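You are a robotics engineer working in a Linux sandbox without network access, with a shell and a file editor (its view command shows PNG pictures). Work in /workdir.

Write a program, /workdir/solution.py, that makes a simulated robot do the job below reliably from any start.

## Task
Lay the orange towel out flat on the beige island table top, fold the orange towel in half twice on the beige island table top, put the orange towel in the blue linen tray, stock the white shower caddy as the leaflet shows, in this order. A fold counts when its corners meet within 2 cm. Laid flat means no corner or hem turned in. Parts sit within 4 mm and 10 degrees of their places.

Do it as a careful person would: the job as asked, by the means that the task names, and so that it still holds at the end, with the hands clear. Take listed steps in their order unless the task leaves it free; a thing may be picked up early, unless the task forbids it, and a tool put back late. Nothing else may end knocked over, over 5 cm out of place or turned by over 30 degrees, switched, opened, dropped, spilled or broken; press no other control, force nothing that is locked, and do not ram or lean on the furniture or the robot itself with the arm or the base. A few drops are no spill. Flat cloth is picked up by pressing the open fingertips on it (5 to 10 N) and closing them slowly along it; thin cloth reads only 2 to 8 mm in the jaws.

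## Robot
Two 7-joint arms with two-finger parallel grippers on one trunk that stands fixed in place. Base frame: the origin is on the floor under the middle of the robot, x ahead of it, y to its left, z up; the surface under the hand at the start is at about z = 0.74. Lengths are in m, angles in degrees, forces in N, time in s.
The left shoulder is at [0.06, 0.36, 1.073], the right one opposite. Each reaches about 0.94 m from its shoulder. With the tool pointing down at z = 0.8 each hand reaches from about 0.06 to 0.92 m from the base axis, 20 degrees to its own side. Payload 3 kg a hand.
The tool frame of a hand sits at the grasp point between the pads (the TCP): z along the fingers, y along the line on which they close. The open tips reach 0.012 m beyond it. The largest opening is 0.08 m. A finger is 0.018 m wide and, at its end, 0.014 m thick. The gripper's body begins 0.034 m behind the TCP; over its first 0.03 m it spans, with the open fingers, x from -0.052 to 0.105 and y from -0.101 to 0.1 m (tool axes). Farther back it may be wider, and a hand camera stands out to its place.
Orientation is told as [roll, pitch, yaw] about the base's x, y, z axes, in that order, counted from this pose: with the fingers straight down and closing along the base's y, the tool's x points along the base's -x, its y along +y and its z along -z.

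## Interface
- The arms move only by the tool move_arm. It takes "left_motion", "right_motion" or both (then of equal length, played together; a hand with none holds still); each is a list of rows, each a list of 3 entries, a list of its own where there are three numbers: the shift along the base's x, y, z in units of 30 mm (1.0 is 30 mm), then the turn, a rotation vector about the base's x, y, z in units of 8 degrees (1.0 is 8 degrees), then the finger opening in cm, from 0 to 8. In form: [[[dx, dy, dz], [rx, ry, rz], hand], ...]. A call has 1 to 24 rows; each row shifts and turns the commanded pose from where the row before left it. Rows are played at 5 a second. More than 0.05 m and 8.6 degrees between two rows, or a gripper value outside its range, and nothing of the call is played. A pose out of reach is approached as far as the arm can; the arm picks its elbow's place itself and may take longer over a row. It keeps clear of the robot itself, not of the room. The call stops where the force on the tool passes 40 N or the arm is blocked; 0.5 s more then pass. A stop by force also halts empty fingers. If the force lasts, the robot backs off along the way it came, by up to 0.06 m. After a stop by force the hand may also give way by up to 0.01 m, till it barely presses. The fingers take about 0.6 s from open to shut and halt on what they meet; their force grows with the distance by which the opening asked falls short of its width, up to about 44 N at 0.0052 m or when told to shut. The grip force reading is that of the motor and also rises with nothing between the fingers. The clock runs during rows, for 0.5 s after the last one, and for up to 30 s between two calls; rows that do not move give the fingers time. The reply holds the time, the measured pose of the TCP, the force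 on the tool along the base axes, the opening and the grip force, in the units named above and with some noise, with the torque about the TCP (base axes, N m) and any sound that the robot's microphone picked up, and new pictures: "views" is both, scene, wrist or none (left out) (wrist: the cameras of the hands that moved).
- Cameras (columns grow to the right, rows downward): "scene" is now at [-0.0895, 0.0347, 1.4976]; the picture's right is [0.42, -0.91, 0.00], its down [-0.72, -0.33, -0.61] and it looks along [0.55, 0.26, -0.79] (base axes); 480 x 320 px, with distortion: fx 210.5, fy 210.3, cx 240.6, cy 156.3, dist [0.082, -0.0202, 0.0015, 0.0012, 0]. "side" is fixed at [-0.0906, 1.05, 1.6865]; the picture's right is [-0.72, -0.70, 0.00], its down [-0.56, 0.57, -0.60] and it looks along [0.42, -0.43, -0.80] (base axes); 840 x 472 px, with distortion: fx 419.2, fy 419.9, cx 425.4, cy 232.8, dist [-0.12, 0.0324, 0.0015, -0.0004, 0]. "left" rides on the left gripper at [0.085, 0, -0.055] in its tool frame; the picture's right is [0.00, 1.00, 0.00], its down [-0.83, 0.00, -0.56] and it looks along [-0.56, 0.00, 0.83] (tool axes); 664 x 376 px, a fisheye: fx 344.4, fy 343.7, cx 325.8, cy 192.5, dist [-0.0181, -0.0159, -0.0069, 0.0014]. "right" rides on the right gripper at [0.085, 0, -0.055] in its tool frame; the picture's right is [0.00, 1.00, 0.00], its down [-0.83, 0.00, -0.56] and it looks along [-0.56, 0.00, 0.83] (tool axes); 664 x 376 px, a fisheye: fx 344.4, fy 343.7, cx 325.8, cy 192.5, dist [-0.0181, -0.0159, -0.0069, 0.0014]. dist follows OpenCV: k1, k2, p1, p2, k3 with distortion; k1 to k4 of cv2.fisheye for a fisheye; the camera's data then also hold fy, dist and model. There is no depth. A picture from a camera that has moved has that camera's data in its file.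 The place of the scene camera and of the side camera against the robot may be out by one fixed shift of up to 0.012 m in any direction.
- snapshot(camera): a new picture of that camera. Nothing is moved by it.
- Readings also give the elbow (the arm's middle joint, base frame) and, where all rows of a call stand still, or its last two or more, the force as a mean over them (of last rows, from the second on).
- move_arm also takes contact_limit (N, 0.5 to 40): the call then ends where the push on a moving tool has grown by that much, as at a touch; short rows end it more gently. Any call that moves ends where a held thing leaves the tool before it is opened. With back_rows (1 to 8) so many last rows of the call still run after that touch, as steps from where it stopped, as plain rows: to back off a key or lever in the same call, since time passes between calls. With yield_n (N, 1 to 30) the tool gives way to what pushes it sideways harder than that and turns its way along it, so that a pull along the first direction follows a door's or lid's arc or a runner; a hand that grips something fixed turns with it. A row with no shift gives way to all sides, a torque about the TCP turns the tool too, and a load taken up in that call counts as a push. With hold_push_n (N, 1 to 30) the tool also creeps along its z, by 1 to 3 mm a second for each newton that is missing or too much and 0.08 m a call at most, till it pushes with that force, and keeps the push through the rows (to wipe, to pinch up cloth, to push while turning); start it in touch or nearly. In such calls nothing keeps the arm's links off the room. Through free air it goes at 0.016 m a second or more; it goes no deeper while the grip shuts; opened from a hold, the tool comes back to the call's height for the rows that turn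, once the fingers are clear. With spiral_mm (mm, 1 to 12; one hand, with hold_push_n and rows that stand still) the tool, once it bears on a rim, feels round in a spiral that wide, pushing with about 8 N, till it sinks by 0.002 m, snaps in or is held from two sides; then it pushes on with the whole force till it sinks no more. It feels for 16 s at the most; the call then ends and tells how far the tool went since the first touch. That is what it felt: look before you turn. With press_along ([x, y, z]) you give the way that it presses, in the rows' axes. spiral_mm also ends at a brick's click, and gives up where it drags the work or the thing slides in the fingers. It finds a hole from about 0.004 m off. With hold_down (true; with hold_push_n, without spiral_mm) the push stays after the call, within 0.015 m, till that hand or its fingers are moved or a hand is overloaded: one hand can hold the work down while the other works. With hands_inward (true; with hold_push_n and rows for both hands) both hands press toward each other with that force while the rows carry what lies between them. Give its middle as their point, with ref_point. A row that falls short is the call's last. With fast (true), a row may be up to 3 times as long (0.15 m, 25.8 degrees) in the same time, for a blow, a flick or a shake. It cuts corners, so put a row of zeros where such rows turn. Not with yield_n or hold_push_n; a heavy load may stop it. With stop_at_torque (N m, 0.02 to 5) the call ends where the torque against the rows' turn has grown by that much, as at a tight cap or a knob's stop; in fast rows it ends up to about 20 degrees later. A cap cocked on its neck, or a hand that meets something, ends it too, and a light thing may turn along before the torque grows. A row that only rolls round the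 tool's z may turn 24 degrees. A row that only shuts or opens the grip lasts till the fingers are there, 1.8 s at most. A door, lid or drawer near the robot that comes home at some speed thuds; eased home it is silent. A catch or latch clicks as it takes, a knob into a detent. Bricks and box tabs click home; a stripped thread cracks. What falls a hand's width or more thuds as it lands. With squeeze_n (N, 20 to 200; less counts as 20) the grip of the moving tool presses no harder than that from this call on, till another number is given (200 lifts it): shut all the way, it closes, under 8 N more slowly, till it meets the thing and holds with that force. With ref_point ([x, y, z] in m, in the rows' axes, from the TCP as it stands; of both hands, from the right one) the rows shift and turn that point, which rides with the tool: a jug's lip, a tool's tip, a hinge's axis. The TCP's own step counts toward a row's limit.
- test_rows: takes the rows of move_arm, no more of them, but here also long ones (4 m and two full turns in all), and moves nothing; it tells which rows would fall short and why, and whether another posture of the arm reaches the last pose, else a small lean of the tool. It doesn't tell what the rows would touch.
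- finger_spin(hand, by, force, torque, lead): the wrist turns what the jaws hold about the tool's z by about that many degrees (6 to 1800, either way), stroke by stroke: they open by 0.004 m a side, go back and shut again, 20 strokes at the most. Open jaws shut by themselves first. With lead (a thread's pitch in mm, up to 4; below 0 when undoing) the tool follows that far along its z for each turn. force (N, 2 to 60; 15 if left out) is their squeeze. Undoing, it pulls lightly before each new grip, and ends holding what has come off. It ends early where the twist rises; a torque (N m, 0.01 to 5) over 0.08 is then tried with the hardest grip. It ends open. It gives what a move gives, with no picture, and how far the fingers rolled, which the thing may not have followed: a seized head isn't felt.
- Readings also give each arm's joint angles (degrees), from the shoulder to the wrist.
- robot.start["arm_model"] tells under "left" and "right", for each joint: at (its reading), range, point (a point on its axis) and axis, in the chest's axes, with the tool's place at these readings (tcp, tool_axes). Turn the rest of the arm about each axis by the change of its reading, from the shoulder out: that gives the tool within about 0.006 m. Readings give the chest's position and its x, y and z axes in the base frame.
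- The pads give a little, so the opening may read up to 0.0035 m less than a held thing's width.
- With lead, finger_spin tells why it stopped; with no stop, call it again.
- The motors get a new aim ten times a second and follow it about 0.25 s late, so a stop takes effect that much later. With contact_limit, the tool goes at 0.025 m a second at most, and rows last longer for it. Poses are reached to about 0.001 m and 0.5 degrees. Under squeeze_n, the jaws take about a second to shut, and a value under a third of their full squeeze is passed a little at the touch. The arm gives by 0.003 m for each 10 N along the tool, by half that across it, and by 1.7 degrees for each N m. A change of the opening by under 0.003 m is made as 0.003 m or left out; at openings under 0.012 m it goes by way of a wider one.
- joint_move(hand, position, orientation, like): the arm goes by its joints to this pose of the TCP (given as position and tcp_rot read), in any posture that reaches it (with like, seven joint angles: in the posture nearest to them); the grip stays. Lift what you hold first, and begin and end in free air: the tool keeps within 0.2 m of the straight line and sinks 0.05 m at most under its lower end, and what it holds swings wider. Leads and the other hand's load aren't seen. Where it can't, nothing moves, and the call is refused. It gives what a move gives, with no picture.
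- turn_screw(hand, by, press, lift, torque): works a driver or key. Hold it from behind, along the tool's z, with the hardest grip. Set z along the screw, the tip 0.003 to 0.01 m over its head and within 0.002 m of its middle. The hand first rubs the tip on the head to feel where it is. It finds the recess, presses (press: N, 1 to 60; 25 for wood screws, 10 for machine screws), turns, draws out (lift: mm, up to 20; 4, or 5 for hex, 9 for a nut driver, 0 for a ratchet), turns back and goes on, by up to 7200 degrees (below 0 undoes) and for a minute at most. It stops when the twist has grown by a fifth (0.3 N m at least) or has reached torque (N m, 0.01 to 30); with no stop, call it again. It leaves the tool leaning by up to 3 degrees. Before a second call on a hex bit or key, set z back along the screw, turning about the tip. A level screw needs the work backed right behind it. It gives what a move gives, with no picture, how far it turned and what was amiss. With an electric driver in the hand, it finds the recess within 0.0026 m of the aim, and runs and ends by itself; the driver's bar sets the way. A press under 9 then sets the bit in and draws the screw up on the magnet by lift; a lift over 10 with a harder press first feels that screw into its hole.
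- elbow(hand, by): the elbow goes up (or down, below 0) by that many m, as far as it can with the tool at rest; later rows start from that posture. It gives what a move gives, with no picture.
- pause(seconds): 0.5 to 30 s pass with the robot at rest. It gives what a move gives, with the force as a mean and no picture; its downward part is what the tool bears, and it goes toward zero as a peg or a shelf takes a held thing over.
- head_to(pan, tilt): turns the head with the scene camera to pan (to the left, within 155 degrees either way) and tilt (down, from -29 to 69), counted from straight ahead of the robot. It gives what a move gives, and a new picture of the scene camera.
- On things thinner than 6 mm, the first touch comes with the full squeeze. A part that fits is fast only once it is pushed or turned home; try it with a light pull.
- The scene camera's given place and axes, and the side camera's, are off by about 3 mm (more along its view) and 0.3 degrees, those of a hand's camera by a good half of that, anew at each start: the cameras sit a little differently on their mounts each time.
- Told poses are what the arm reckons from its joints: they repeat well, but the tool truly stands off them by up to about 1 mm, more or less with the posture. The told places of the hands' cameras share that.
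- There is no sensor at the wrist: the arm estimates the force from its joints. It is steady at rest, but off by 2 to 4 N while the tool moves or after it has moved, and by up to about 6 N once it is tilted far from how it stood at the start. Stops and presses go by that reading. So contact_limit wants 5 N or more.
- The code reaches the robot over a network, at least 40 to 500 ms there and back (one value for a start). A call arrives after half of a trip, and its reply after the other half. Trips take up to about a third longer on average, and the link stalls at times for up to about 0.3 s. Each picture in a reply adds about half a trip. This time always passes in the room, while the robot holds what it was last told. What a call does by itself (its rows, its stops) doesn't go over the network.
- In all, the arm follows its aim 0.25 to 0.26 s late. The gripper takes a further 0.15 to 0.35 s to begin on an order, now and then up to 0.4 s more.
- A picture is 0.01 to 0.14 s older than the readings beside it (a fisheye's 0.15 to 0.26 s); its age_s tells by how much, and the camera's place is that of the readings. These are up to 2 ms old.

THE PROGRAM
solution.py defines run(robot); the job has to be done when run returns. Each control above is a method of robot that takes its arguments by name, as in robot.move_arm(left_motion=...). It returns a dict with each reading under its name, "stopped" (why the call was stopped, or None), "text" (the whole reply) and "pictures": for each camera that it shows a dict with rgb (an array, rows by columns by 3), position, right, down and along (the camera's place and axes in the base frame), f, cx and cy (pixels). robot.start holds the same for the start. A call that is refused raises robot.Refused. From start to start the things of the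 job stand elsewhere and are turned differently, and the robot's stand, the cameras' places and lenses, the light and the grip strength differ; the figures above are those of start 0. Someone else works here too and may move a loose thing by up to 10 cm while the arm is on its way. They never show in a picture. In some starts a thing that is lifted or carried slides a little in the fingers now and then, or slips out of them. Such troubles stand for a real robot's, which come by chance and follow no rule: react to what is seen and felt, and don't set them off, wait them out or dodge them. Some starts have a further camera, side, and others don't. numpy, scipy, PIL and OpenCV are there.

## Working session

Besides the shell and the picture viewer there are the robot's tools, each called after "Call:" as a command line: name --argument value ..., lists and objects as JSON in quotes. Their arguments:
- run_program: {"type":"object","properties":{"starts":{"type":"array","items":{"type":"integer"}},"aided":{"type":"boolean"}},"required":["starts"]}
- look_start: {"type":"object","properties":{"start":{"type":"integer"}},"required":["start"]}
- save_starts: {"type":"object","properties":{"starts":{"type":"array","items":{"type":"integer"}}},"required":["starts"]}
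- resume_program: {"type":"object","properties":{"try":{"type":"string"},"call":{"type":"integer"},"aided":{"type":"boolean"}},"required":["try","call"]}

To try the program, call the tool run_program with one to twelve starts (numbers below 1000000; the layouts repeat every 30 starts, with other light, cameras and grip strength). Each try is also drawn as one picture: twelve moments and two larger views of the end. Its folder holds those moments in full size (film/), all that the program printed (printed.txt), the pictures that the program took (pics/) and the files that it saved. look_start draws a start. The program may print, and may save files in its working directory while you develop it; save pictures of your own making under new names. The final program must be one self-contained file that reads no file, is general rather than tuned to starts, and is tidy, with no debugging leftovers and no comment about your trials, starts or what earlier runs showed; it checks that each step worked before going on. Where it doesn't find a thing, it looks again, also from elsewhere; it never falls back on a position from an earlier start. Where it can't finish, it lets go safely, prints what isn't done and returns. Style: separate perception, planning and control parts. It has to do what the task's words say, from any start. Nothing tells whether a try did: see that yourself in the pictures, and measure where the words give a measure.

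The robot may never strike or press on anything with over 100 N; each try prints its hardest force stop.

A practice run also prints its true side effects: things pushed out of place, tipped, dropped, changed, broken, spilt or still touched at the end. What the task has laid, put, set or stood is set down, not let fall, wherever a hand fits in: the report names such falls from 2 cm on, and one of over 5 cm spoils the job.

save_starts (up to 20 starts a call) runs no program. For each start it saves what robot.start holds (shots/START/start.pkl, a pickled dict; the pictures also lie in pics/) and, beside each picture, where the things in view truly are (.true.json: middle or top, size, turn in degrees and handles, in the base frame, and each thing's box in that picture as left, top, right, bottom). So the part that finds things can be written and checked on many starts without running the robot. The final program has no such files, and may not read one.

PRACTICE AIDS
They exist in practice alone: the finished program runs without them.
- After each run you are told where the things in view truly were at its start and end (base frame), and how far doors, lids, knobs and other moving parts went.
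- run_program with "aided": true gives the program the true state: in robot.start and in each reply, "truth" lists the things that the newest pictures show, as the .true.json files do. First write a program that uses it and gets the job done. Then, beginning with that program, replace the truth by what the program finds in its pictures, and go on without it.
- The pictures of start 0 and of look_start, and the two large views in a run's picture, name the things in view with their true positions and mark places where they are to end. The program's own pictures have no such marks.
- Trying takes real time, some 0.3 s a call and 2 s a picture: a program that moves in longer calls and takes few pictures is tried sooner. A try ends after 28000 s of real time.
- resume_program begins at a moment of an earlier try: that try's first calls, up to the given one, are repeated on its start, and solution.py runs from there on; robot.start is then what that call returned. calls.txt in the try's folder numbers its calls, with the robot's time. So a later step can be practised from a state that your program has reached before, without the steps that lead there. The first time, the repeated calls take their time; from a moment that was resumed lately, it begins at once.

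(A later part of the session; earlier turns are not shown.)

```bash
cd /workdir; cat src/a_head.py src/c_plan.py
```

```text
"""Lay a towel flat, fold it twice, put it in the linen tray, then stock the shower caddy.

The file has four parts: what the things are like, perception (hand cameras only), planning (pure
geometry) and control (the arms, the skills and the job).  Lengths are in m, angles in degrees, and
places are in the robot's base frame.  A pose is a pair (position, rotation matrix).
"""
import functools
import itertools
from collections import namedtuple

import cv2
import numpy as np
from scipy import ndimage, optimize
from scipy.spatial.transform import Rotation

# ======================================================================================================
# The things of the job and basic geometry
# ======================================================================================================

LEFT, RIGHT = "left", "right"
X, Y, Z = np.eye(3)
TABLE_Z = 0.74
BOARD_SIZE = np.array([0.30, 0.26, 0.01])
BOARD_Z = TABLE_Z + BOARD_SIZE[2]
TOWEL_LENGTH, TOWEL_WIDTH = 0.47, 0.30
TRAY_SIZE = np.array([0.33, 0.22])
TRAY_RIM_Z = TABLE_Z + 0.035
CADDY_SIZE = np.array([0.098, 0.194, 0.034])
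CADDY_TOP_Z = BOARD_Z + CADDY_SIZE[2]
POCKET_DEPTH = 0.028
POCKET_PLAY = 0.001


class Trouble(Exception):
    """A step did not work out; the message says what was seen or felt."""


def unit(vector):
    return np.asarray(vector, float) / (norm(vector)[..., None] + 1e-12)


def norm(vector):
    return np.sqrt(np.einsum("...i,...i", vector, vector))


def turn(vector):
    """Rotation matrix of a rotation vector in degrees."""
    return Rotation.from_rotvec(np.radians(vector)).as_matrix()


def turn_between(start, end):
    """Rotation vector, in degrees, that carries one rotation matrix into another."""
    return np.degrees(Rotation.from_matrix(end @ start.T).as_rotvec())


def heading(vector):
    return float(np.degrees(np.arctan2(vector[1], vector[0])))


def toward(angle):
    """Level unit vector with that heading."""
    return np.array([np.cos(np.radians(angle)), np.sin(np.radians(angle)), 0.0])


def wrap(angle, period=360.0):
    return (angle + period / 2) % period - period / 2


def at_height(point, z):
    return np.array([point[0], point[1], z], float)


def tool(yaw=0.0, pitch=0.0, roll=0.0):
    """Rotation of the tool frame, from the angles in which the robot tells it."""
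    return Rotation.from_euler("xyz", [roll, pitch, yaw], degrees=True).as_matrix() @ np.diag([-1.0, 1.0, -1.0])


def compose(outer, inner):
    """The pose, told in the frame of the outer one, in the frame that the outer one is told in."""
    return outer[0] + outer[1] @ inner[0], outer[1] @ inner[1]


def inverse(pose):
    return -pose[1].T @ pose[0], pose[1].T


def carried(points, pose):
    return points @ pose[1].T + pose[0]


def raised(pose, height):
    return pose[0] + Z * height, pose[1]


def lattice(*axes):
    return np.stack(np.meshgrid(*axes, indexing="ij"), -1)


class Solid:
    """A box, or a cylinder about its own z, given by its half sizes."""

    def __init__(self, centre, half, rotation=np.eye(3), round_=False):
        self.centre, self.half = np.asarray(centre, float), np.asarray(half, float)
        self.rotation, self.round = rotation, round_

    def placed(self, pose):
        return Solid(pose[0] + pose[1] @ self.centre, self.half, pose[1] @ self.rotation, self.round)

    def distance(self, points):
        """Signed distance of the points from the surface."""
        x, y, z = np.abs(np.tensordot(self.rotation.T, points - self.centre, (1, -1)))
        x, y = (np.hypot(x, y) - self.half[0], -np.inf) if self.round else (x - self.half[0], y - self.half[1])
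        z = z - self.half[2]
        outside = np.sqrt(np.maximum(x, 0) ** 2 + np.maximum(y, 0) ** 2 + np.maximum(z, 0) ** 2)
        return outside + np.minimum(np.maximum(np.maximum(x, y), z), 0)


def clearance(points, solids):
    """Distance of each point from the nearest of the solids."""
    nearest = np.full(points.shape[:-1], np.inf)
    for solid in solids:
        nearest = np.minimum(nearest, solid.distance(points))
    return nearest


def in_sight(points, eye, solids):
    """Which points have none of the solids between them and the eye."""
    seen, ways, lengths = np.ones(len(points), bool), unit(eye - points), norm(eye - points)
    for solid in solids:
        reach, ahead = norm(solid.half), ((solid.centre - points) * ways).sum(1)
        near = seen & (ahead > -reach) & (norm(points + ways * ahead[:, None] - solid.centre) < reach)
        if near.any():
            steps = np.arange(max(0.002, ahead[near].min() - reach), min(ahead[near].max() + reach, lengths.min()), 0.004)
            seen[near] = (solid.distance(points[near, None] + ways[near, None] * steps[:, None]) > 0).all(1)
    return seen


def rings(profile, count=24):
    """Points of a body of revolution, from (z, radius) pairs."""
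    return np.array([toward(a) * r + Z * z for z, r in profile for a in np.arange(count) * 360 / count])


class Item:
    """A thing for the caddy.  Its frame sits in its middle, z up as it stands, x along its long side."""

    round = False
    trim = ()

    def __init__(self, name, colour, size, pocket):
        self.name, self.colour, self.size, self.pocket = name, colour, np.array(size), np.array(pocket)
        self.height = size[2]

    def solids(self, pose):
        return [part.placed(pose) for part in self.parts]

    def reach_down(self, rotation):
        """How far the lowest point lies under the middle."""
        return -(self.skin @ rotation[2]).min()


class Bottle(Item):
    """A coloured cylinder with a shoulder, a white label round it and a white cap."""

    round = True
    rests = (np.eye(3), turn(90 * Y))
    symmetries = [turn(angle * Z) for angle in range(0, 360, 15)]

    def __init__(self, name, colour, width, height, cap, label, pocket):
        super().__init__(name, colour, (width, width, height), pocket)
        radius, foot, top = width / 2, -height / 2, height / 2
        neck = top - cap[1]
        self.top_width = cap[0]
        self.trim = [Solid(Z * (top - cap[1] / 2), (cap[0] / 2, cap[0] / 2, cap[1] / 2), round_=True)]
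        self.parts = self.trim + [Solid(Z * (foot + neck) / 2, (radius, radius, (neck - foot) / 2), round_=True)]
        self.hull = rings([(foot, radius - 0.002), (foot + 0.003, radius - 0.0002), (neck - 0.009, radius - 0.0002),
                           (neck, cap[0] / 2 + 0.001)])
        self.skin = np.vstack([self.hull, rings([(0, radius), (top, cap[0] / 2)])])
        low, high = foot + np.array(label)
        levels = (foot + 0.007, (foot + low) / 2, low - 0.004, low + 0.004, (low + high) / 2, high - 0.004, high + 0.004)
        self.spots = rings([(z, radius) for z in levels], 16)
        self.spot_normals = unit(self.spots * (1, 1, 0))
        self.spot_tinted = (self.spots[:, 2] < low) | (self.spots[:, 2] > high)


class Block(Item):
    """A coloured block with rounded edges that stands on a narrow side, perhaps with bristles on top."""

    rests = (np.eye(3), turn(90 * X), turn(90 * Y))

    def __init__(self, name, colour, size, rounding, bristles, pocket):
        super().__init__(name, colour, size, pocket)
        self.bristles, self.top_width = bristles, size[1]
        body = Solid(-Z * bristles / 2, (self.size - Z * bristles) / 2)
        if bristles:
            self.trim = [Solid(Z * (size[2] - bristles) / 2, (size[0] / 2 - 0.002, size[1] / 2 - 0.002, bristles / 2))]
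        self.parts = [*self.trim, body]
        self.symmetries = [turn(180 * axis) for axis in (0 * Z, Z, X, Y)[:2 if bristles else 4]]
        signs = lattice(*[(-1, 1)] * 3).reshape(-1, 3)
        bulges = unit(lattice(*[(0, 1)] * 3).reshape(-1, 3)[1:]) * rounding
        self.hull = (body.centre + signs[:, None] * (body.half - rounding + bulges)).reshape(-1, 3)
        self.skin = lattice(np.linspace(-1, 1, 5), (-1, 1), (-1, 0, 1)).reshape(-1, 3) * self.size / 2
        cells = lattice(*[(-1, -0.6, 0, 0.6, 1)] * 3).reshape(-1, 3)
        cells = cells[(np.abs(cells) == 1).sum(1) == 1]
        self.spots, self.spot_normals = body.centre + cells * body.half, np.trunc(cells)
        self.spot_tinted = np.ones(len(cells), bool)


# The leaflet's order.  Pockets are told from the caddy's middle: x to its back, y to its left.
ITEMS = (
    Bottle("green shampoo bottle", "green", 0.035, 0.095, (0.0245, 0.017), (0.037, 0.064), (0.023, 0.062)),
    Bottle("blue shower gel bottle", "blue", 0.035, 0.095, (0.0245, 0.017), (0.037, 0.064), (0.023, 0.0)),
    Bottle("orange lotion bottle", "orange", 0.035, 0.095, (0.0245, 0.017), (0.037, 0.064), (0.023, -0.062)),
    Bottle("purple deodorant bottle", "purple", 0.030, 0.075, (0.021, 0.017), (0.016, 0.044), (-0.027, 0.0)),
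    Block("pink soap bar", "pink", (0.056, 0.022, 0.046), 0.005, 0.0, (-0.027, 0.058)),
    Block("yellow nail brush", "yellow", (0.062, 0.020, 0.046), 0.004, 0.012, (-0.027, -0.058)),
)

CAMERA_PLACE = np.array([0.085, 0, -0.055])
CAMERA_AXES = np.array([[0, 1, 0], [-0.827, 0, -0.562], [-0.562, 0, 0.827]])


def frustum(*ends):
    """The corners, in the tool frame, of a part between two rectangles, each given as (z, x range, y range)."""
    return np.array([lattice(xs, ys, [z])[:, :, 0] for z, xs, ys in ends])


# A finger's pad, slope and root, with y counted outward from the pad's face.
FINGER = (frustum((0.012, (-0.009, 0.009), (0, 0.014)), (-0.007, (-0.009, 0.009), (0, 0.016))),
          frustum((-0.005, (-0.0105, 0.0105), (0.008, 0.016)), (-0.022, (-0.0105, 0.0105), (0.010, 0.027))),
          frustum((-0.022, (-0.0105, 0.0105), (0.008, 0.027)), (-0.034, (-0.0105, 0.0105), (0.008, 0.027))))
# The gripper's nose, body and plug, the camera and its bracket; then the flange and the room for the wrist.
HAND = (frustum((-0.034, (-0.02, 0.02), (-0.1, 0.1)), (-0.05, (-0.032, 0.032), (-0.102, 0.102))),
        frustum((-0.05, (-0.032, 0.032), (-0.102, 0.102)), (-0.1, (-0.032, 0.032), (-0.102, 0.102))),
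        frustum((-0.043, (-0.052, -0.03), (-0.02, 0.02)), (-0.1, (-0.052, -0.03), (-0.02, 0.02))),
        frustum((-0.04, (0.07, 0.105), (-0.025, 0.025)), (-0.09, (0.07, 0.115), (-0.025, 0.025))),
        frustum((-0.07, (0.03, 0.07), (-0.02, 0.02)), (-0.1, (0.03, 0.07), (-0.02, 0.02))))
WRIST = rings([(z, 0.056) for z in np.arange(-0.1, -0.17, -0.012)] + [(-0.17, 0.1), (-0.207, 0.138), (-0.24, 0.138)], 30)


def caddy_solid(caddy):
    """The caddy as a box; its pose is that of the middle of its top face."""
    return Solid(-Z * CADDY_SIZE[2] / 2, CADDY_SIZE / 2).placed(caddy)


def seat(item, caddy):
    """Pose of an item that sits home in its pocket."""
    local = at_height(item.pocket, item.height / 2 - POCKET_DEPTH)
    return caddy[0] + caddy[1] @ local, caddy[1] @ turn(90 * Z)


# ======================================================================================================
# Planning
# ======================================================================================================

SHOULDERS = {LEFT: np.array([0.06, 0.36, 1.073]), RIGHT: np.array([0.06, -0.36, 1.073])}
INWARD = {LEFT: -1, RIGHT: 1}
OTHER = {LEFT: RIGHT, RIGHT: LEFT}
SHORTEST_SPAN, LONGEST_SPAN = 0.245, 0.70
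MOST_TWIST = 152.0
SIGHT_ANGLE = 23.0


# ---- What the arms can reach -------------------------------------------------------------------------

def span(hand, pose):
    """The distance from the shoulder to the wrist that a pose asks for."""
    along = pose[1][:, 2]
    back = SHOULDERS[hand] - (pose[0] - 0.207 * along)
    return np.hypot(back @ along, norm(np.cross(back, along)) - 0.088)


def wrist_bend(hand, pose):
    """The angle of the sixth joint that a pose asks for while the elbow stands upright."""
    along = pose[1][:, 2]
    back = pose[0] - 0.207 * along - SHOULDERS[hand]
    outward = unit(back * (1, 1, 0))
    slope = np.arctan2(along[2], along @ outward)
    ahead, up = back @ outward + 0.088 * np.sin(slope), back[2] - 0.088 * np.cos(slope)
    length = np.hypot(ahead, up)
    forearm = np.arctan2(up, ahead) - np.arccos(np.clip((0.393 ** 2 - 0.327 ** 2 + length ** 2) / (0.786 * length), -1, 1))
    return np.degrees(forearm - slope) - 12


def middle_yaw(hand, place):
    """The yaw at which the last joint stands in the middle of its range."""
    return heading(place - SHOULDERS[hand]) + 45 * INWARD[hand]


def lean_and_yaw(hand, pose):
    """A pose's rotation as a lean (a rotation vector) after a yaw that the wrist reaches without a full turn."""
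    along = pose[1][:, 2]
    lean = unit(np.cross(-Z, along)) * np.degrees(np.arccos(np.clip(-along[2], -1, 1)))
    middle = middle_yaw(hand, pose[0])
    return lean, middle + wrap(heading(-(turn(-lean) @ pose[1])[:, 0]) - middle)


def strain(hand, pose):
    """By how many m the pose stretches or cramps the arm too much; 0 if it is in easy reach."""
    length = span(hand, pose)
    return max(0.0, length - LONGEST_SPAN, SHORTEST_SPAN - length)


def twist(hand, pose):
    return abs(lean_and_yaw(hand, pose)[1] - middle_yaw(hand, pose[0]))


def eased(hand, place, yaw):
    """The pose at a place that leans least, away from the shoulder or toward it, and is in easy reach."""
    middle = middle_yaw(hand, place)
    upright = tool(middle + np.clip(wrap(yaw - middle), -MOST_TWIST, MOST_TWIST))
    axis = unit(np.cross(-Z, place - SHOULDERS[hand]))
    poses = ((place, turn(axis * lean) @ upright) for lean in sorted(range(-50, 61, 2), key=abs))
    return min(poses, key=lambda pose: strain(hand, pose))


def pressing(hand, place, yaw, freedom=45):
    """A pose in reach with both fingertips level, as near as can be to upright at that yaw."""
    def cost(option):
        pose = place, tool(yaw + option[0], option[1])
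        return abs(option[0]) / 30 + abs(option[1]) / 15 + 300 * strain(hand, pose) + max(0, twist(hand, pose) - MOST_TWIST)

    change, pitch = min(itertools.product(range(-freedom, freedom + 1, 15), range(-25, 41, 5)), key=cost)
    return place, tool(yaw + change, pitch)


def apart(middle, gap, splay=0.0):
    """Poses of both hands at the ends of a line along y, facing each other and turned by splay to the robot."""
    return {hand: eased(hand, middle - Y * side * gap / 2, side * (90 + angle))
            for (hand, side), angle in zip(INWARD.items(), np.broadcast_to(splay, 2))}


def along_crease(middle, gap, pitch=0.0, yaw=0.0):
    """Poses of both hands on a crease, their fingers pitched toward the robot as far as both arms allow."""
    line = toward(yaw + 90)

    def poses(option):
        return {hand: (middle - line * side * gap / 2, turn(line * option[0]) @ tool(yaw + 90 * side, -lean))
                for (hand, side), lean in zip(INWARD.items(), option[1:])}

    def cost(option):
        return abs(option[0] - pitch) + 0.7 * sum(option[1:]) + 3000 * sum(strain(*each) for each in poses(option).items())

    return poses(min(itertools.product(np.arange(-20, 56, 5), (3, 9, 15), (3, 9, 15)), key=cost))


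def viewpoint(hand, target, yaw, distance, slant=0.0):
    """A pose whose camera has the target in the clear part of its picture, seen as steeply as reach allows."""
    def pose(angle):
        rotation = tool(yaw, SIGHT_ANGLE - angle)
        return target - rotation @ (turn(-SIGHT_ANGLE * Y) @ Z * distance + CAMERA_PLACE), rotation

    return min(map(pose, np.arange(slant, slant + 45, 3)), key=lambda either: strain(hand, either))


def rows_between(hand, start, end, count):
    """So many poses from after start up to end; the wrist goes the way round that it can."""
    (lean0, yaw0), (lean1, yaw1) = lean_and_yaw(hand, start), lean_and_yaw(hand, end)
    return [(start[0] + (end[0] - start[0]) * share, turn(lean0 + (lean1 - lean0) * share) @ tool(yaw0 + (yaw1 - yaw0) * share))
            for share in np.arange(1, count + 1) / count]


def rows_needed(hand, start, end, step, angle_step):
    """How many rows it takes to keep each within the step and the angle step."""
    poses = [start, *rows_between(hand, start, end, 6)]
    angle = 6 * max(norm(turn_between(a[1], b[1])) for a, b in zip(poses, poses[1:]))
    return max(1, int(np.ceil(max(norm(end[0] - start[0]) / step, angle / angle_step))))


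class Table:
    """Where the work goes on: the front edge, the tray, and the free lane for the towel to the tray's left."""

    def __init__(self, edge, tray):
        self.edge, self.tray = edge, tray
        self.lane = tray.corners[:, 1].max() + TOWEL_WIDTH / 2 + 0.028

    def spot(self, ahead, aside, z):
        """The point so far beyond the front edge and to the left of the lane's middle."""
        return np.array([self.edge + ahead, self.lane + aside, z])

    def is_free(self, place):
        """Whether the fingers can press down there: on the table beside the tray, or well inside the tray."""
        in_tray = Solid(self.tray.middle, (*TRAY_SIZE / 2, 1), self.tray.rotation).distance(place) < -0.06
        return in_tray or place[0] > self.edge - 0.008 and place[1] > self.lane - 0.165

    def rest(self, hand):
        """A pose that keeps the hand out of the lane and out of the other camera's way."""
        return eased(hand, self.spot(0.14, -0.33 * INWARD[hand], 1.02), 45 * INWARD[hand])


# ---- The towel ---------------------------------------------------------------------------------------

def corner_grasp(hand, corner, change=0.0):
    """The pose that pinches up a ridge along a corner's bisector, or turned from it by so much."""
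    place = at_height(corner.tip + toward(corner.inward) * 0.034, TABLE_Z + 0.015)
    return pressing(hand, place, corner.inward + change, 0 if change else 45)


def by_toe(toe, outward, pitch, opening):
    """The pose that closes along that heading, leaning toward it, with the rear fingertip's inner edge at the toe."""
    lean = turn(np.cross(Z, toward(outward)) * pitch)
    return toe + lean @ (toward(outward) * opening / 2 + Z * 0.012), lean @ tool(outward + 90)


def first_hold(outline, table):
    """The hand and the place by which to pick the towel up: the cleanest corner in reach, or else its middle."""
    for corner in (*outline.corners(), Corner(outline.points[::50].mean(0), 0.0, np.inf)):
        for hand in sorted(INWARD, key=lambda either: INWARD[either] * (corner.tip[1] - table.lane + 0.08)):
            if table.is_free(corner.tip) and not strain(hand, corner_grasp(hand, corner)):
                return hand, corner
    raise Trouble("no part of the towel is in reach")


def flat_sheet(outline):
    """The outline's rectangle if it has the towel's full size, with straight sides and no corner turned in."""
    try:
        sheet = Rectangle(outline)
    except Trouble:
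        return None
    full = np.abs(sheet.size - (TOWEL_LENGTH, TOWEL_WIDTH - 0.005)).max() < 0.012
    tips = [corner.tip for corner in outline.corners() if corner.flaw < 33]
    pointed = all(any(norm(tip - place) < 0.016 for tip in tips) for place in sheet.corners)
    return sheet if full and pointed and sheet.bulge < 0.017 else None


def folded_sheet(outline, size, slack):
    """The outline's rectangle; it has the given size only if the layers lie true on each other."""
    sheet = Rectangle(outline)
    if (sheet.size - size).max() > slack or (size - sheet.size).max() > 0.025 or sheet.bulge > 0.012 + slack:
        raise Trouble(f"the layers do not meet: the towel measures {np.round(sheet.extent, 3)} m")
    return sheet


def short_hem(outline, inward, table):
    """Two clean corners, by hand, that end a short hem from which the cloth lies toward that heading."""
    corners = [corner for corner in outline.corners() if corner.flaw < 35 and table.is_free(corner.tip)]
    for left, right in itertools.permutations(corners, 2):
        hem = {LEFT: left, RIGHT: right}
        line = left.tip - right.tip
        if 0.23 < norm(line) < 0.315 and abs(heading(line) - 90) < 30 and all(
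                abs(wrap(corner.inward - heading(toward(inward) + Y * INWARD[hand]))) < 35
                and not strain(hand, corner_grasp(hand, corner))
                for hand, corner in hem.items()):
            return hem
    return None
```

```bash
cd /workdir; cat src/d_arms.py src/f_caddy.py src/g_run.py
```

```text
# ======================================================================================================
# Control
# ======================================================================================================

OPEN, SHUT = 0.08, 0.0
EASY_POSTURES = {LEFT: [0, 0, 0, 110, 0, 70, 0], RIGHT: [45, 10, 0, 110, 0, 60, 0]}


class Arms:
    """The robot's two arms, driven by poses."""

    def __init__(self, robot):
        self.robot, self.reading = robot, robot.start
        self.grips = {hand: OPEN if self.opening(hand) > 0.02 else SHUT for hand in INWARD}
        self.mounts = {hand: np.zeros(6) for hand in INWARD}
        self.tones = dict.fromkeys(INWARD)

    def pose(self, hand):
        roll, pitch, yaw = self.reading[hand + "_tcp_rot"]
        return np.array(self.reading[hand + "_position"], float), tool(yaw, pitch, roll)

    def place(self, hand):
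        return self.pose(hand)[0]

    def opening(self, hand):
        return self.reading[hand + "_opening"]

    def holds(self, hand):
        return self.grips[hand] == SHUT and self.opening(hand) > 0.002

    def is_wound(self, hand):
        """Whether the elbow has drifted far to a side, or the wrist has flipped."""
        angles = self.reading[hand + "_joint angles"]
        return abs(angles[2]) > 45 or abs(angles[4]) > 135

    def _call(self, control, **arguments):
        try:
            return getattr(self.robot, control)(**arguments)
        except self.robot.Refused as refusal:
            raise Trouble(f"{control} was refused: {refusal}") from refusal

    def _rows(self, hand, poses, grips):
        return [[((b[0] - a[0]) / 0.03).tolist(), (turn_between(a[1], b[1]) / 8).tolist(), float(grip) * 100]
                for a, b, grip in zip([self.pose(hand), *poses], poses, grips)]

    def _play(self, rows, **options):
        """Play the rows of one or both hands; returns why they were stopped, or None."""
        for first in range(0, len(next(iter(rows.values()))), 24):
            self.reading = self._call("move_arm", **options,
                                      **{hand + "_motion": own[first:first + 24] for hand, own in rows.items()})
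            if self.reading["stopped"]:
                break
        return self.reading["stopped"]

    def move(self, *goals, step=0.045, grip=None, within=0.025, **options):
        """Go through the goals, each a dict of hands and poses.  Returns whether a contact limit ended it."""
        hands = list(goals[0])
        paths = {hand: [self.pose(hand)] for hand in hands}
        for goal in goals:
            count = max(rows_needed(hand, paths[hand][-1], goal[hand], step, 8.2) for hand in hands)
            for hand in hands:
                paths[hand] += rows_between(hand, paths[hand][-1], goal[hand], count)
        if grip is not None:
            self.grips.update(dict.fromkeys(hands, grip))
        holding = [hand for hand in hands if self.holds(hand) and grip is None]
        stop = self._play({hand: self._rows(hand, path[1:], itertools.repeat(self.grips[hand]))
                           for hand, path in paths.items()}, **options)
        for hand in holding:
            if not self.holds(hand):
                raise Trouble(f"the {hand} hand lost what it held")
        if stop and "contact_limit" in options and "as was asked" in stop:
            return True
        if stop:
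            raise Trouble(stop)
        for hand in hands:
            if norm(self.place(hand) - goals[-1][hand][0]) > within:
                raise Trouble(f"the {hand} hand fell short of its goal")
        return False

    def follow(self, hand, *poses, **options):
        return self.move(*({hand: pose} for pose in poses), **options)

    def fingers(self, hands, grips, **options):
        """Stand still for one row for each of the openings."""
        self.grips.update(dict.fromkeys(hands, grips[-1]))
        return self._play({hand: self._rows(hand, [self.pose(hand)] * len(grips), grips) for hand in hands}, **options)

    def grip_along(self, hand, poses, grips, **options):
        """Play one row for each of the poses, each with its own opening."""
        self.grips[hand] = grips[-1]
        return self._play({hand: self._rows(hand, poses, grips)}, **options)

    def wait(self, hand, rows):
        self.fingers([hand], [self.grips[hand]] * rows)

    def travel(self, goal, height=0.92, **options):
        """Go to the goal by way of a height at which the hands clear everything on the table."""
        def lifted(poses):
            return {hand: raised(pose, max(0.0, height - pose[0][2])) for hand, pose in poses.items()}

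        start = {hand: self.pose(hand) for hand in goal}
        stops = [lifted(poses) for poses in (start, goal) if any(pose[0][2] < height - 0.005 for pose in poses.values())]
        self.move(*stops, goal, **options)

    def unwind(self, hand, pose, height=0.95):
        """Go to a pose in free air, bringing the elbow and the wrist back to an easy posture."""
        self.travel({hand: raised(self.pose(hand), max(0.0, height - self.place(hand)[2]))}, within=0.1)
        angles = Rotation.from_matrix(pose[1] @ tool()).as_euler("xyz", degrees=True)
        try:
            self.reading = self._call("joint_move", hand=hand, position=pose[0].tolist(), orientation=angles.tolist(),
                                      like=EASY_POSTURES[hand])
        except Trouble:
            self.follow(hand, pose, within=0.1)

    def withdraw(self, poses):
        """Open the hands and take them clear of everything, as far as they will go."""
        for hand, pose in poses.items():
            try:
                self.fingers([hand], [OPEN] * 2)
                self.travel({hand: pose}, within=0.1)
            except Trouble as trouble:
                print(f"The {hand} hand did not get to its rest: {trouble}")

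    def reaches(self, hand, poses):
        """Whether the arm would get through these poses from where it stands."""
        path = [self.pose(hand)]
        for pose in poses:
            path += rows_between(hand, path[-1], pose, rows_needed(hand, path[-1], pose, 1.0, 75.0))
        rows = self._rows(hand, path[1:25], itertools.repeat(self.grips[hand]))
        return "every row is in reach" in self._call("test_rows", **{hand + "_motion": rows})["text"]

    def look(self, hand):
        picture = self._call("snapshot", camera=hand)["pictures"][hand]
        view = View(picture, self.opening(hand), self.mounts[hand], self.tones[hand])
        self.tones[hand] = view.tone
        return view

    def look_from(self, hand, pose, **options):
        self.travel({hand: pose}, within=0.1, **options)
        self.wait(hand, 1)
        return self.look(hand)


def survey_table(arms, near=()):
    """Find the tray and the table's front edge."""
    for ahead, aside in (*near, (0.52, -0.1), (0.5, 0.2), (0.55, -0.45), (0.7, -0.2)):
        target = np.array([ahead, aside, TRAY_RIM_Z])
        try:
            for _ in range(3):
                outline = Outline(arms.look_from(RIGHT, viewpoint(RIGHT, target, 90, 0.42), grip=OPEN), "blue", TRAY_RIM_Z)
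                if norm(outline.middle - target) < 0.05 and not outline.hidden.any():
                    tray = Rectangle(outline)
                    if np.abs(tray.size - TRAY_SIZE).max() < 0.02:
                        return Table(front_edge(outline.view, tray), tray)
                target = outline.middle
        except Trouble as trouble:
            print(f"Looking again for the tray: {trouble}")
    raise Trouble("the linen tray was not found")


class CaddyWork:
    """Stocking the caddy, and before that clearing the towel's lane of its items."""

    # Where the camera looks to survey the table: how far ahead, how far aside, and at which yaw.
    SURVEY = ((0.2, 0.1, -90), (0.13, 0.45, -125), (0.17, 0.33, -65), (0.13, 0.27, -10), (0.13, 0.52, 5), (0.17, 0.45, 65))

    def __init__(self, arms, table):
        self.arms, self.table = arms, table
        self.stock, self.way_back, self.surveys, self.is_calibrated = None, None, 0, False

    def clear_lane(self):
        """Move the items that lie in the towel's way to the far side of the board."""
        self.work_off(lambda: self.stock.in_lane(), lambda item: self.stock.steps_out_of_lane(item), 10)

    def do(self):
        """Seat the items in the leaflet's order."""
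        self.work_off(lambda: [item for item in ITEMS if item not in self.stock.seated],
                      lambda item: self.stock.steps_to_seat(item), 30)

    def work_off(self, waiting, steps_for, most):
        """Handle the waiting items till a fresh survey shows none; after a trouble, look at everything anew."""
        known, failure = False, "the table could not be surveyed"
        for _ in range(most):
            try:
                if not known or not waiting():
                    self.let_go()
                    self.survey()
                    known = True
                    if not waiting():
                        return
                item = waiting()[0]
                failure = f"the {item.name} is not where it should be"
                if item not in self.stock.loose:
                    raise Trouble(f"the {item.name} is not to be seen")
                self.transfer(steps_for(item))
            except Trouble as trouble:
                print(f"Looking at the items anew: {trouble}")
                known = False
        raise Trouble(failure)

    # ---- Looking -------------------------------------------------------------------------------------

    def look(self):
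        self.arms.wait(LEFT, 1)
        return self.arms.look(LEFT)

    def survey(self):
        """Find the caddy, its board, the free table and the items, each time from other sides."""
        arms, spot, seated = self.arms, self.table.spot, self.stock.seated if self.stock else []
        arms.travel({RIGHT: self.table.rest(RIGHT)}, grip=OPEN, within=0.1)
        swing, self.surveys = (0, 15, -15)[self.surveys % 3], self.surveys + 1
        poses = [viewpoint(LEFT, spot(ahead, aside, BOARD_Z + 0.02), yaw + swing, 0.31, 30) for ahead, aside, yaw in self.SURVEY]
        if arms.is_wound(LEFT):
            arms.unwind(LEFT, poses[0])
        views = [arms.look_from(LEFT, pose, grip=OPEN) for pose in poses]
        low, high = spot(-0.03, -0.15, 0), spot(0.5, 0.8, 0)
        caddy = self.locate_caddy(views, spot_caddy(views, low, high), seated)
        self.stock = stock = Stock(self.table, caddy, find_board(views, caddy), find_heap(views, low, high),
                                   free_spots(views, low, high))
        for item in ITEMS:
            self.note_pocket(item, pose_in_pocket(item, caddy, views, stock.things()), 0.004)
        sought = [item for item in ITEMS if item not in stock.poses()]
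        stock.loose |= find_items(sought, views, low, high, caddy, stock.board, stock.things())

    def locate_caddy(self, views, caddy, seated):
        """The caddy's exact pose.  The first time, close views of it also tell how the camera sits on its mount."""
        arms = self.arms
        yaws = (70,) if self.is_calibrated else (70, 0, -60)
        views += [arms.look_from(LEFT, viewpoint(LEFT, caddy[0], yaw, 0.19, 20), height=0.89) for yaw in yaws]
        hiding = [solid for item in seated for solid in item.solids(seat(item, caddy))]
        fit = fit_caddy(caddy, views, hiding, arms.mounts[LEFT], calibrate=not self.is_calibrated)
        if fit is None:
            raise Trouble("the caddy's pockets do not show")
        caddy, arms.mounts[LEFT] = fit
        self.is_calibrated = True
        return caddy

    def check_scene(self, view, item):
        """Make sure that the other things near the hand still stand where they stood."""
        for other, pose in self.stock.loose.items():
            near = norm((pose[0] - self.arms.place(LEFT))[:2]) < 0.2
            if other is not item and near and has_left(other, pose, view, self.stock.things(other)):
                raise Trouble(f"the {other.name} is no longer where it was")

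    def check_caddy(self, view, hiding):
        stock = self.stock
        fit = fit_caddy(stock.caddy, [view], hiding, self.arms.mounts[LEFT])
        if fit:
            stock.caddy = fit[0]
        elif rims_in_sight(view, stock.caddy, hiding) > 45:
            raise Trouble("the caddy is no longer where it was")

    def note_pocket(self, item, pose, within):
        """Count an item that is seen in its pocket as seated if it sits home, else as loose."""
        if is_home(item, pose, self.stock.caddy, within):
            self.stock.seated.append(item)
        elif pose is not None:
            self.stock.loose[item] = pose

    # ---- Handling ------------------------------------------------------------------------------------

    def go_over(self, pose, points, but=None, **options):
        """Go to a pose by the lowest clear way; the points are those of the hand and its load."""
        if self.arms.is_wound(LEFT) and norm((self.arms.place(LEFT) - pose[0])[:2]) > 0.06:
            self.arms.unwind(LEFT, eased(LEFT, self.table.spot(0.2, 0.35, 1.02), 0), 1.02)
        path = [self.arms.pose(LEFT)]
        for goal in filter(None, (detour(path[0], pose), pose)):
            path += self.stock.way_over(path[-1], goal, points, but)
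        self.arms.follow(LEFT, *path[1:], pose, within=0.01, **options)

    def is_above(self, pose):
        place, rotation = self.arms.pose(LEFT)
        return norm((place - pose[0])[:2]) < 0.006 and norm(turn_between(rotation, pose[1])) < 5

    def in_reach(self, transfers):
        """The first of the transfers that the arm would get through."""
        for transfer in transfers[:5]:
            stops = [raised(pose, height) for pose in (transfer.pick, transfer.drop) for height in (0.08, 0, 0.08)]
            if self.arms.reaches(LEFT, stops):
                return transfer
        return None

    def transfer(self, steps):
        """Carry out the first of the planned steps that is in reach."""
        if self.arms.is_wound(LEFT):
            self.arms.unwind(LEFT, eased(LEFT, self.table.spot(0.2, 0.35, 0.97), 0))
        for transfers in steps:
            transfer = self.in_reach(transfers)
            if transfer:
                transfer = self.approach(transfer, [each.grasp for each in transfers[:40]])
                self.pick(transfer)
                return self.set_down(transfer)
        raise Trouble("the hand has no room to take the item")

    def approach(self, transfer, shortlist):
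        """Measure the item from the side and from above the grasp; returns the transfer for where it truly is."""
        arms, stock, item = self.arms, self.stock, transfer.item
        yaw = lean_and_yaw(LEFT, transfer.pick)[1]
        self.go_over(stock.lookout(item, stock.loose[item], yaw + np.array((-90, -60, 60, 90))), hand_points(OPEN), grip=OPEN)
        views = [self.look()]
        for _ in range(3):
            top = carried(item.skin, stock.loose[item])[:, 2].max()
            self.go_over(raised(transfer.pick, top + 0.04 - transfer.pick[0][2]), hand_points(OPEN), grip=transfer.opening)
            views.append(self.look())
            self.check_scene(views[-1], item)
            pose = refine_item(item, stock.loose[item], views, stock.things(item))
            if pose is None:
                raise Trouble(f"the {item.name} is not where it was")
            stock.loose[item] = pose
            same = stock.transfers(item, transfer.goals, transfer.cost + 3, [transfer.grasp], transfer.pick[1])
            transfer = same[0] if same else self.in_reach(stock.transfers(item, transfer.goals, among=shortlist))
            if transfer is None:
                break
            if self.is_above(transfer.pick) and arms.grips[LEFT] == transfer.opening:
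                return transfer
        raise Trouble(f"the hand has no room to take the {item.name}")

    def pick(self, transfer):
        arms, item, pose = self.arms, transfer.item, transfer.pick
        self.way_back = pose
        arms.follow(LEFT, (at_height(pose[0], arms.place(LEFT)[2] - 0.008), pose[1]))
        if arms.follow(LEFT, pose, step=0.005, contact_limit=7) and arms.place(LEFT)[2] > pose[0][2] + 0.002:
            raise Trouble(f"the hand touched something on its way to the {item.name}")
        arms.fingers([LEFT], [SHUT] * 2)
        if abs(arms.opening(LEFT) + 0.001 - transfer.grasp.width) > 0.004:
            arms.fingers([LEFT], [transfer.opening] * 2)
            raise Trouble(f"the fingers did not close on the {item.name}")

    def set_down(self, transfer):
        """Carry the item over its goal, see how it sits in the fingers, lower it and let go."""
        arms, stock, (_, item, grasp, _, _, pose, goals) = self.arms, self.stock, transfer
        to_seat = caddy_solid(stock.caddy).distance(at_height(goals[0].pose[0], CADDY_TOP_Z)) < 0.01
        del stock.loose[item]
        for _ in range(6):
            load = carried(item.skin, inverse(grasp.pose))
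            hover = raised(pose, (CADDY_TOP_Z if to_seat else TABLE_Z) + 0.02 - carried(load, pose)[:, 2].min())
            self.go_over(hover, np.vstack([hand_points(grasp.width), load]), step=0.035)
            view = self.look()
            held = held_pose(item, compose(arms.pose(LEFT), inverse(grasp.pose)), arms.pose(LEFT), view)
            if held is None:
                raise Trouble(f"the {item.name} has shifted in the fingers")
            grasp = grasp._replace(pose=compose(inverse(held), arms.pose(LEFT)))
            if to_seat:
                self.check_caddy(view, stock.things()[1:] + item.solids(held))
                goals = stock.seats(item)
            self.check_scene(view, item)
            pose = best_pose(item, grasp, goals, DROP_PLAY, stock.obstacles(), present=arms.pose(LEFT)[1])[1]
            if pose is None:
                raise Trouble(f"the {item.name} sits too badly in the fingers")
            if self.is_above(pose) and (self.insert if to_seat else self.stand)(item, grasp, pose):
                return
        raise Trouble(f"the {item.name} could not be set down in its place")

    def stand(self, item, grasp, pose):
        arms = self.arms
        arms.follow(LEFT, raised(pose, 0.008), raised(pose, 0.005), raised(pose, 0.002), pose, raised(pose, -0.001),
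                    step=0.005, contact_limit=7)
        place, rotation = compose(arms.pose(LEFT), inverse(grasp.pose))
        self.stock.loose[item] = resting(item, place, levelled(item, rotation), TABLE_Z)
        self.release(grasp.width + PICK_PLAY)
        return True

    def insert(self, item, grasp, pose):
        """Lower the item into its pocket, feeling round for it if it lands on the rim; returns whether it went in."""
        arms, stock = self.arms, self.stock
        depth = CADDY_TOP_Z - carried(item.skin, compose(pose, inverse(grasp.pose)))[:, 2].min()
        if item.round:
            poses = [raised(pose, depth + height) for height in (0.008, 0.004, 0.002, 0, -0.002, -0.004)] + [pose]
        else:
            poses = way_in(item, grasp, pose)
        arms.follow(LEFT, poses[0])
        arms.follow(LEFT, poses[1], step=0.004, contact_limit=7)
        early = np.clip(arms.place(LEFT)[2] - poses[1][0][2], 0, 0.005)
        arms.follow(LEFT, *(raised(each, early) for each in poses[2:-1]), poses[-1], step=0.004, contact_limit=7)
        if arms.place(LEFT)[2] > pose[0][2] + depth - 0.008:
            arms.fingers([LEFT], [SHUT] * 3, hold_push_n=5, spiral_mm=4, press_along=[0, 0, -1])
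        if arms.place(LEFT)[2] > pose[0][2] + depth - 0.008 or norm(turn_between(arms.pose(LEFT)[1], pose[1])) > 5:
            arms.follow(LEFT, raised(arms.pose(LEFT), depth + 0.01), step=0.02)
            return False
        self.release(grasp.width + DROP_PLAY)
        self.note_pocket(item, pose_in_pocket(item, stock.caddy, [self.look()], stock.things()) or seat(item, stock.caddy), 0.009)
        return True

    def release(self, opening):
        self.arms.fingers([LEFT], [opening] * 2)
        self.arms.follow(LEFT, raised(self.arms.pose(LEFT), 0.06), step=0.02)

    def let_go(self):
        """Set down on the bare table whatever the hand holds, the way up that it rested before."""
        arms = self.arms
        if not arms.holds(LEFT):
            return arms.follow(LEFT, raised(arms.pose(LEFT), max(0.0, 0.92 - arms.place(LEFT)[2])), within=0.1)
        place, (picked, rotation) = at_height(self.stock.free_spot(None), TABLE_Z + 0.015), self.way_back
        pose = min(((place, turn(angle * Z) @ rotation) for angle in range(0, 360, 30)), key=effort)
        arms.unwind(LEFT, raised(pose, 0.27), 1.02)
        arms.follow(LEFT, raised(pose, picked[2] + 0.03 - place[2]))
        arms.follow(LEFT, pose, step=0.004, contact_limit=6)
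        return self.release(min(OPEN, arms.opening(LEFT) + 0.02))


# ======================================================================================================
# The job
# ======================================================================================================

def run(robot):
    """Do the job; print whatever part of it is left undone."""
    arms = Arms(robot)
    try:
        table = survey_table(arms)
    except Trouble as trouble:
        print(f"Nothing is done: {trouble}")
        return
    towel, caddy = TowelWork(arms, table), CaddyWork(arms, table)
    for step in (caddy.clear_lane, towel.do, caddy.do):
        try:
            step()
        except Trouble as trouble:
            print(f"Not done: {trouble}")
    arms.withdraw({hand: table.rest(hand) for hand in INWARD})
```

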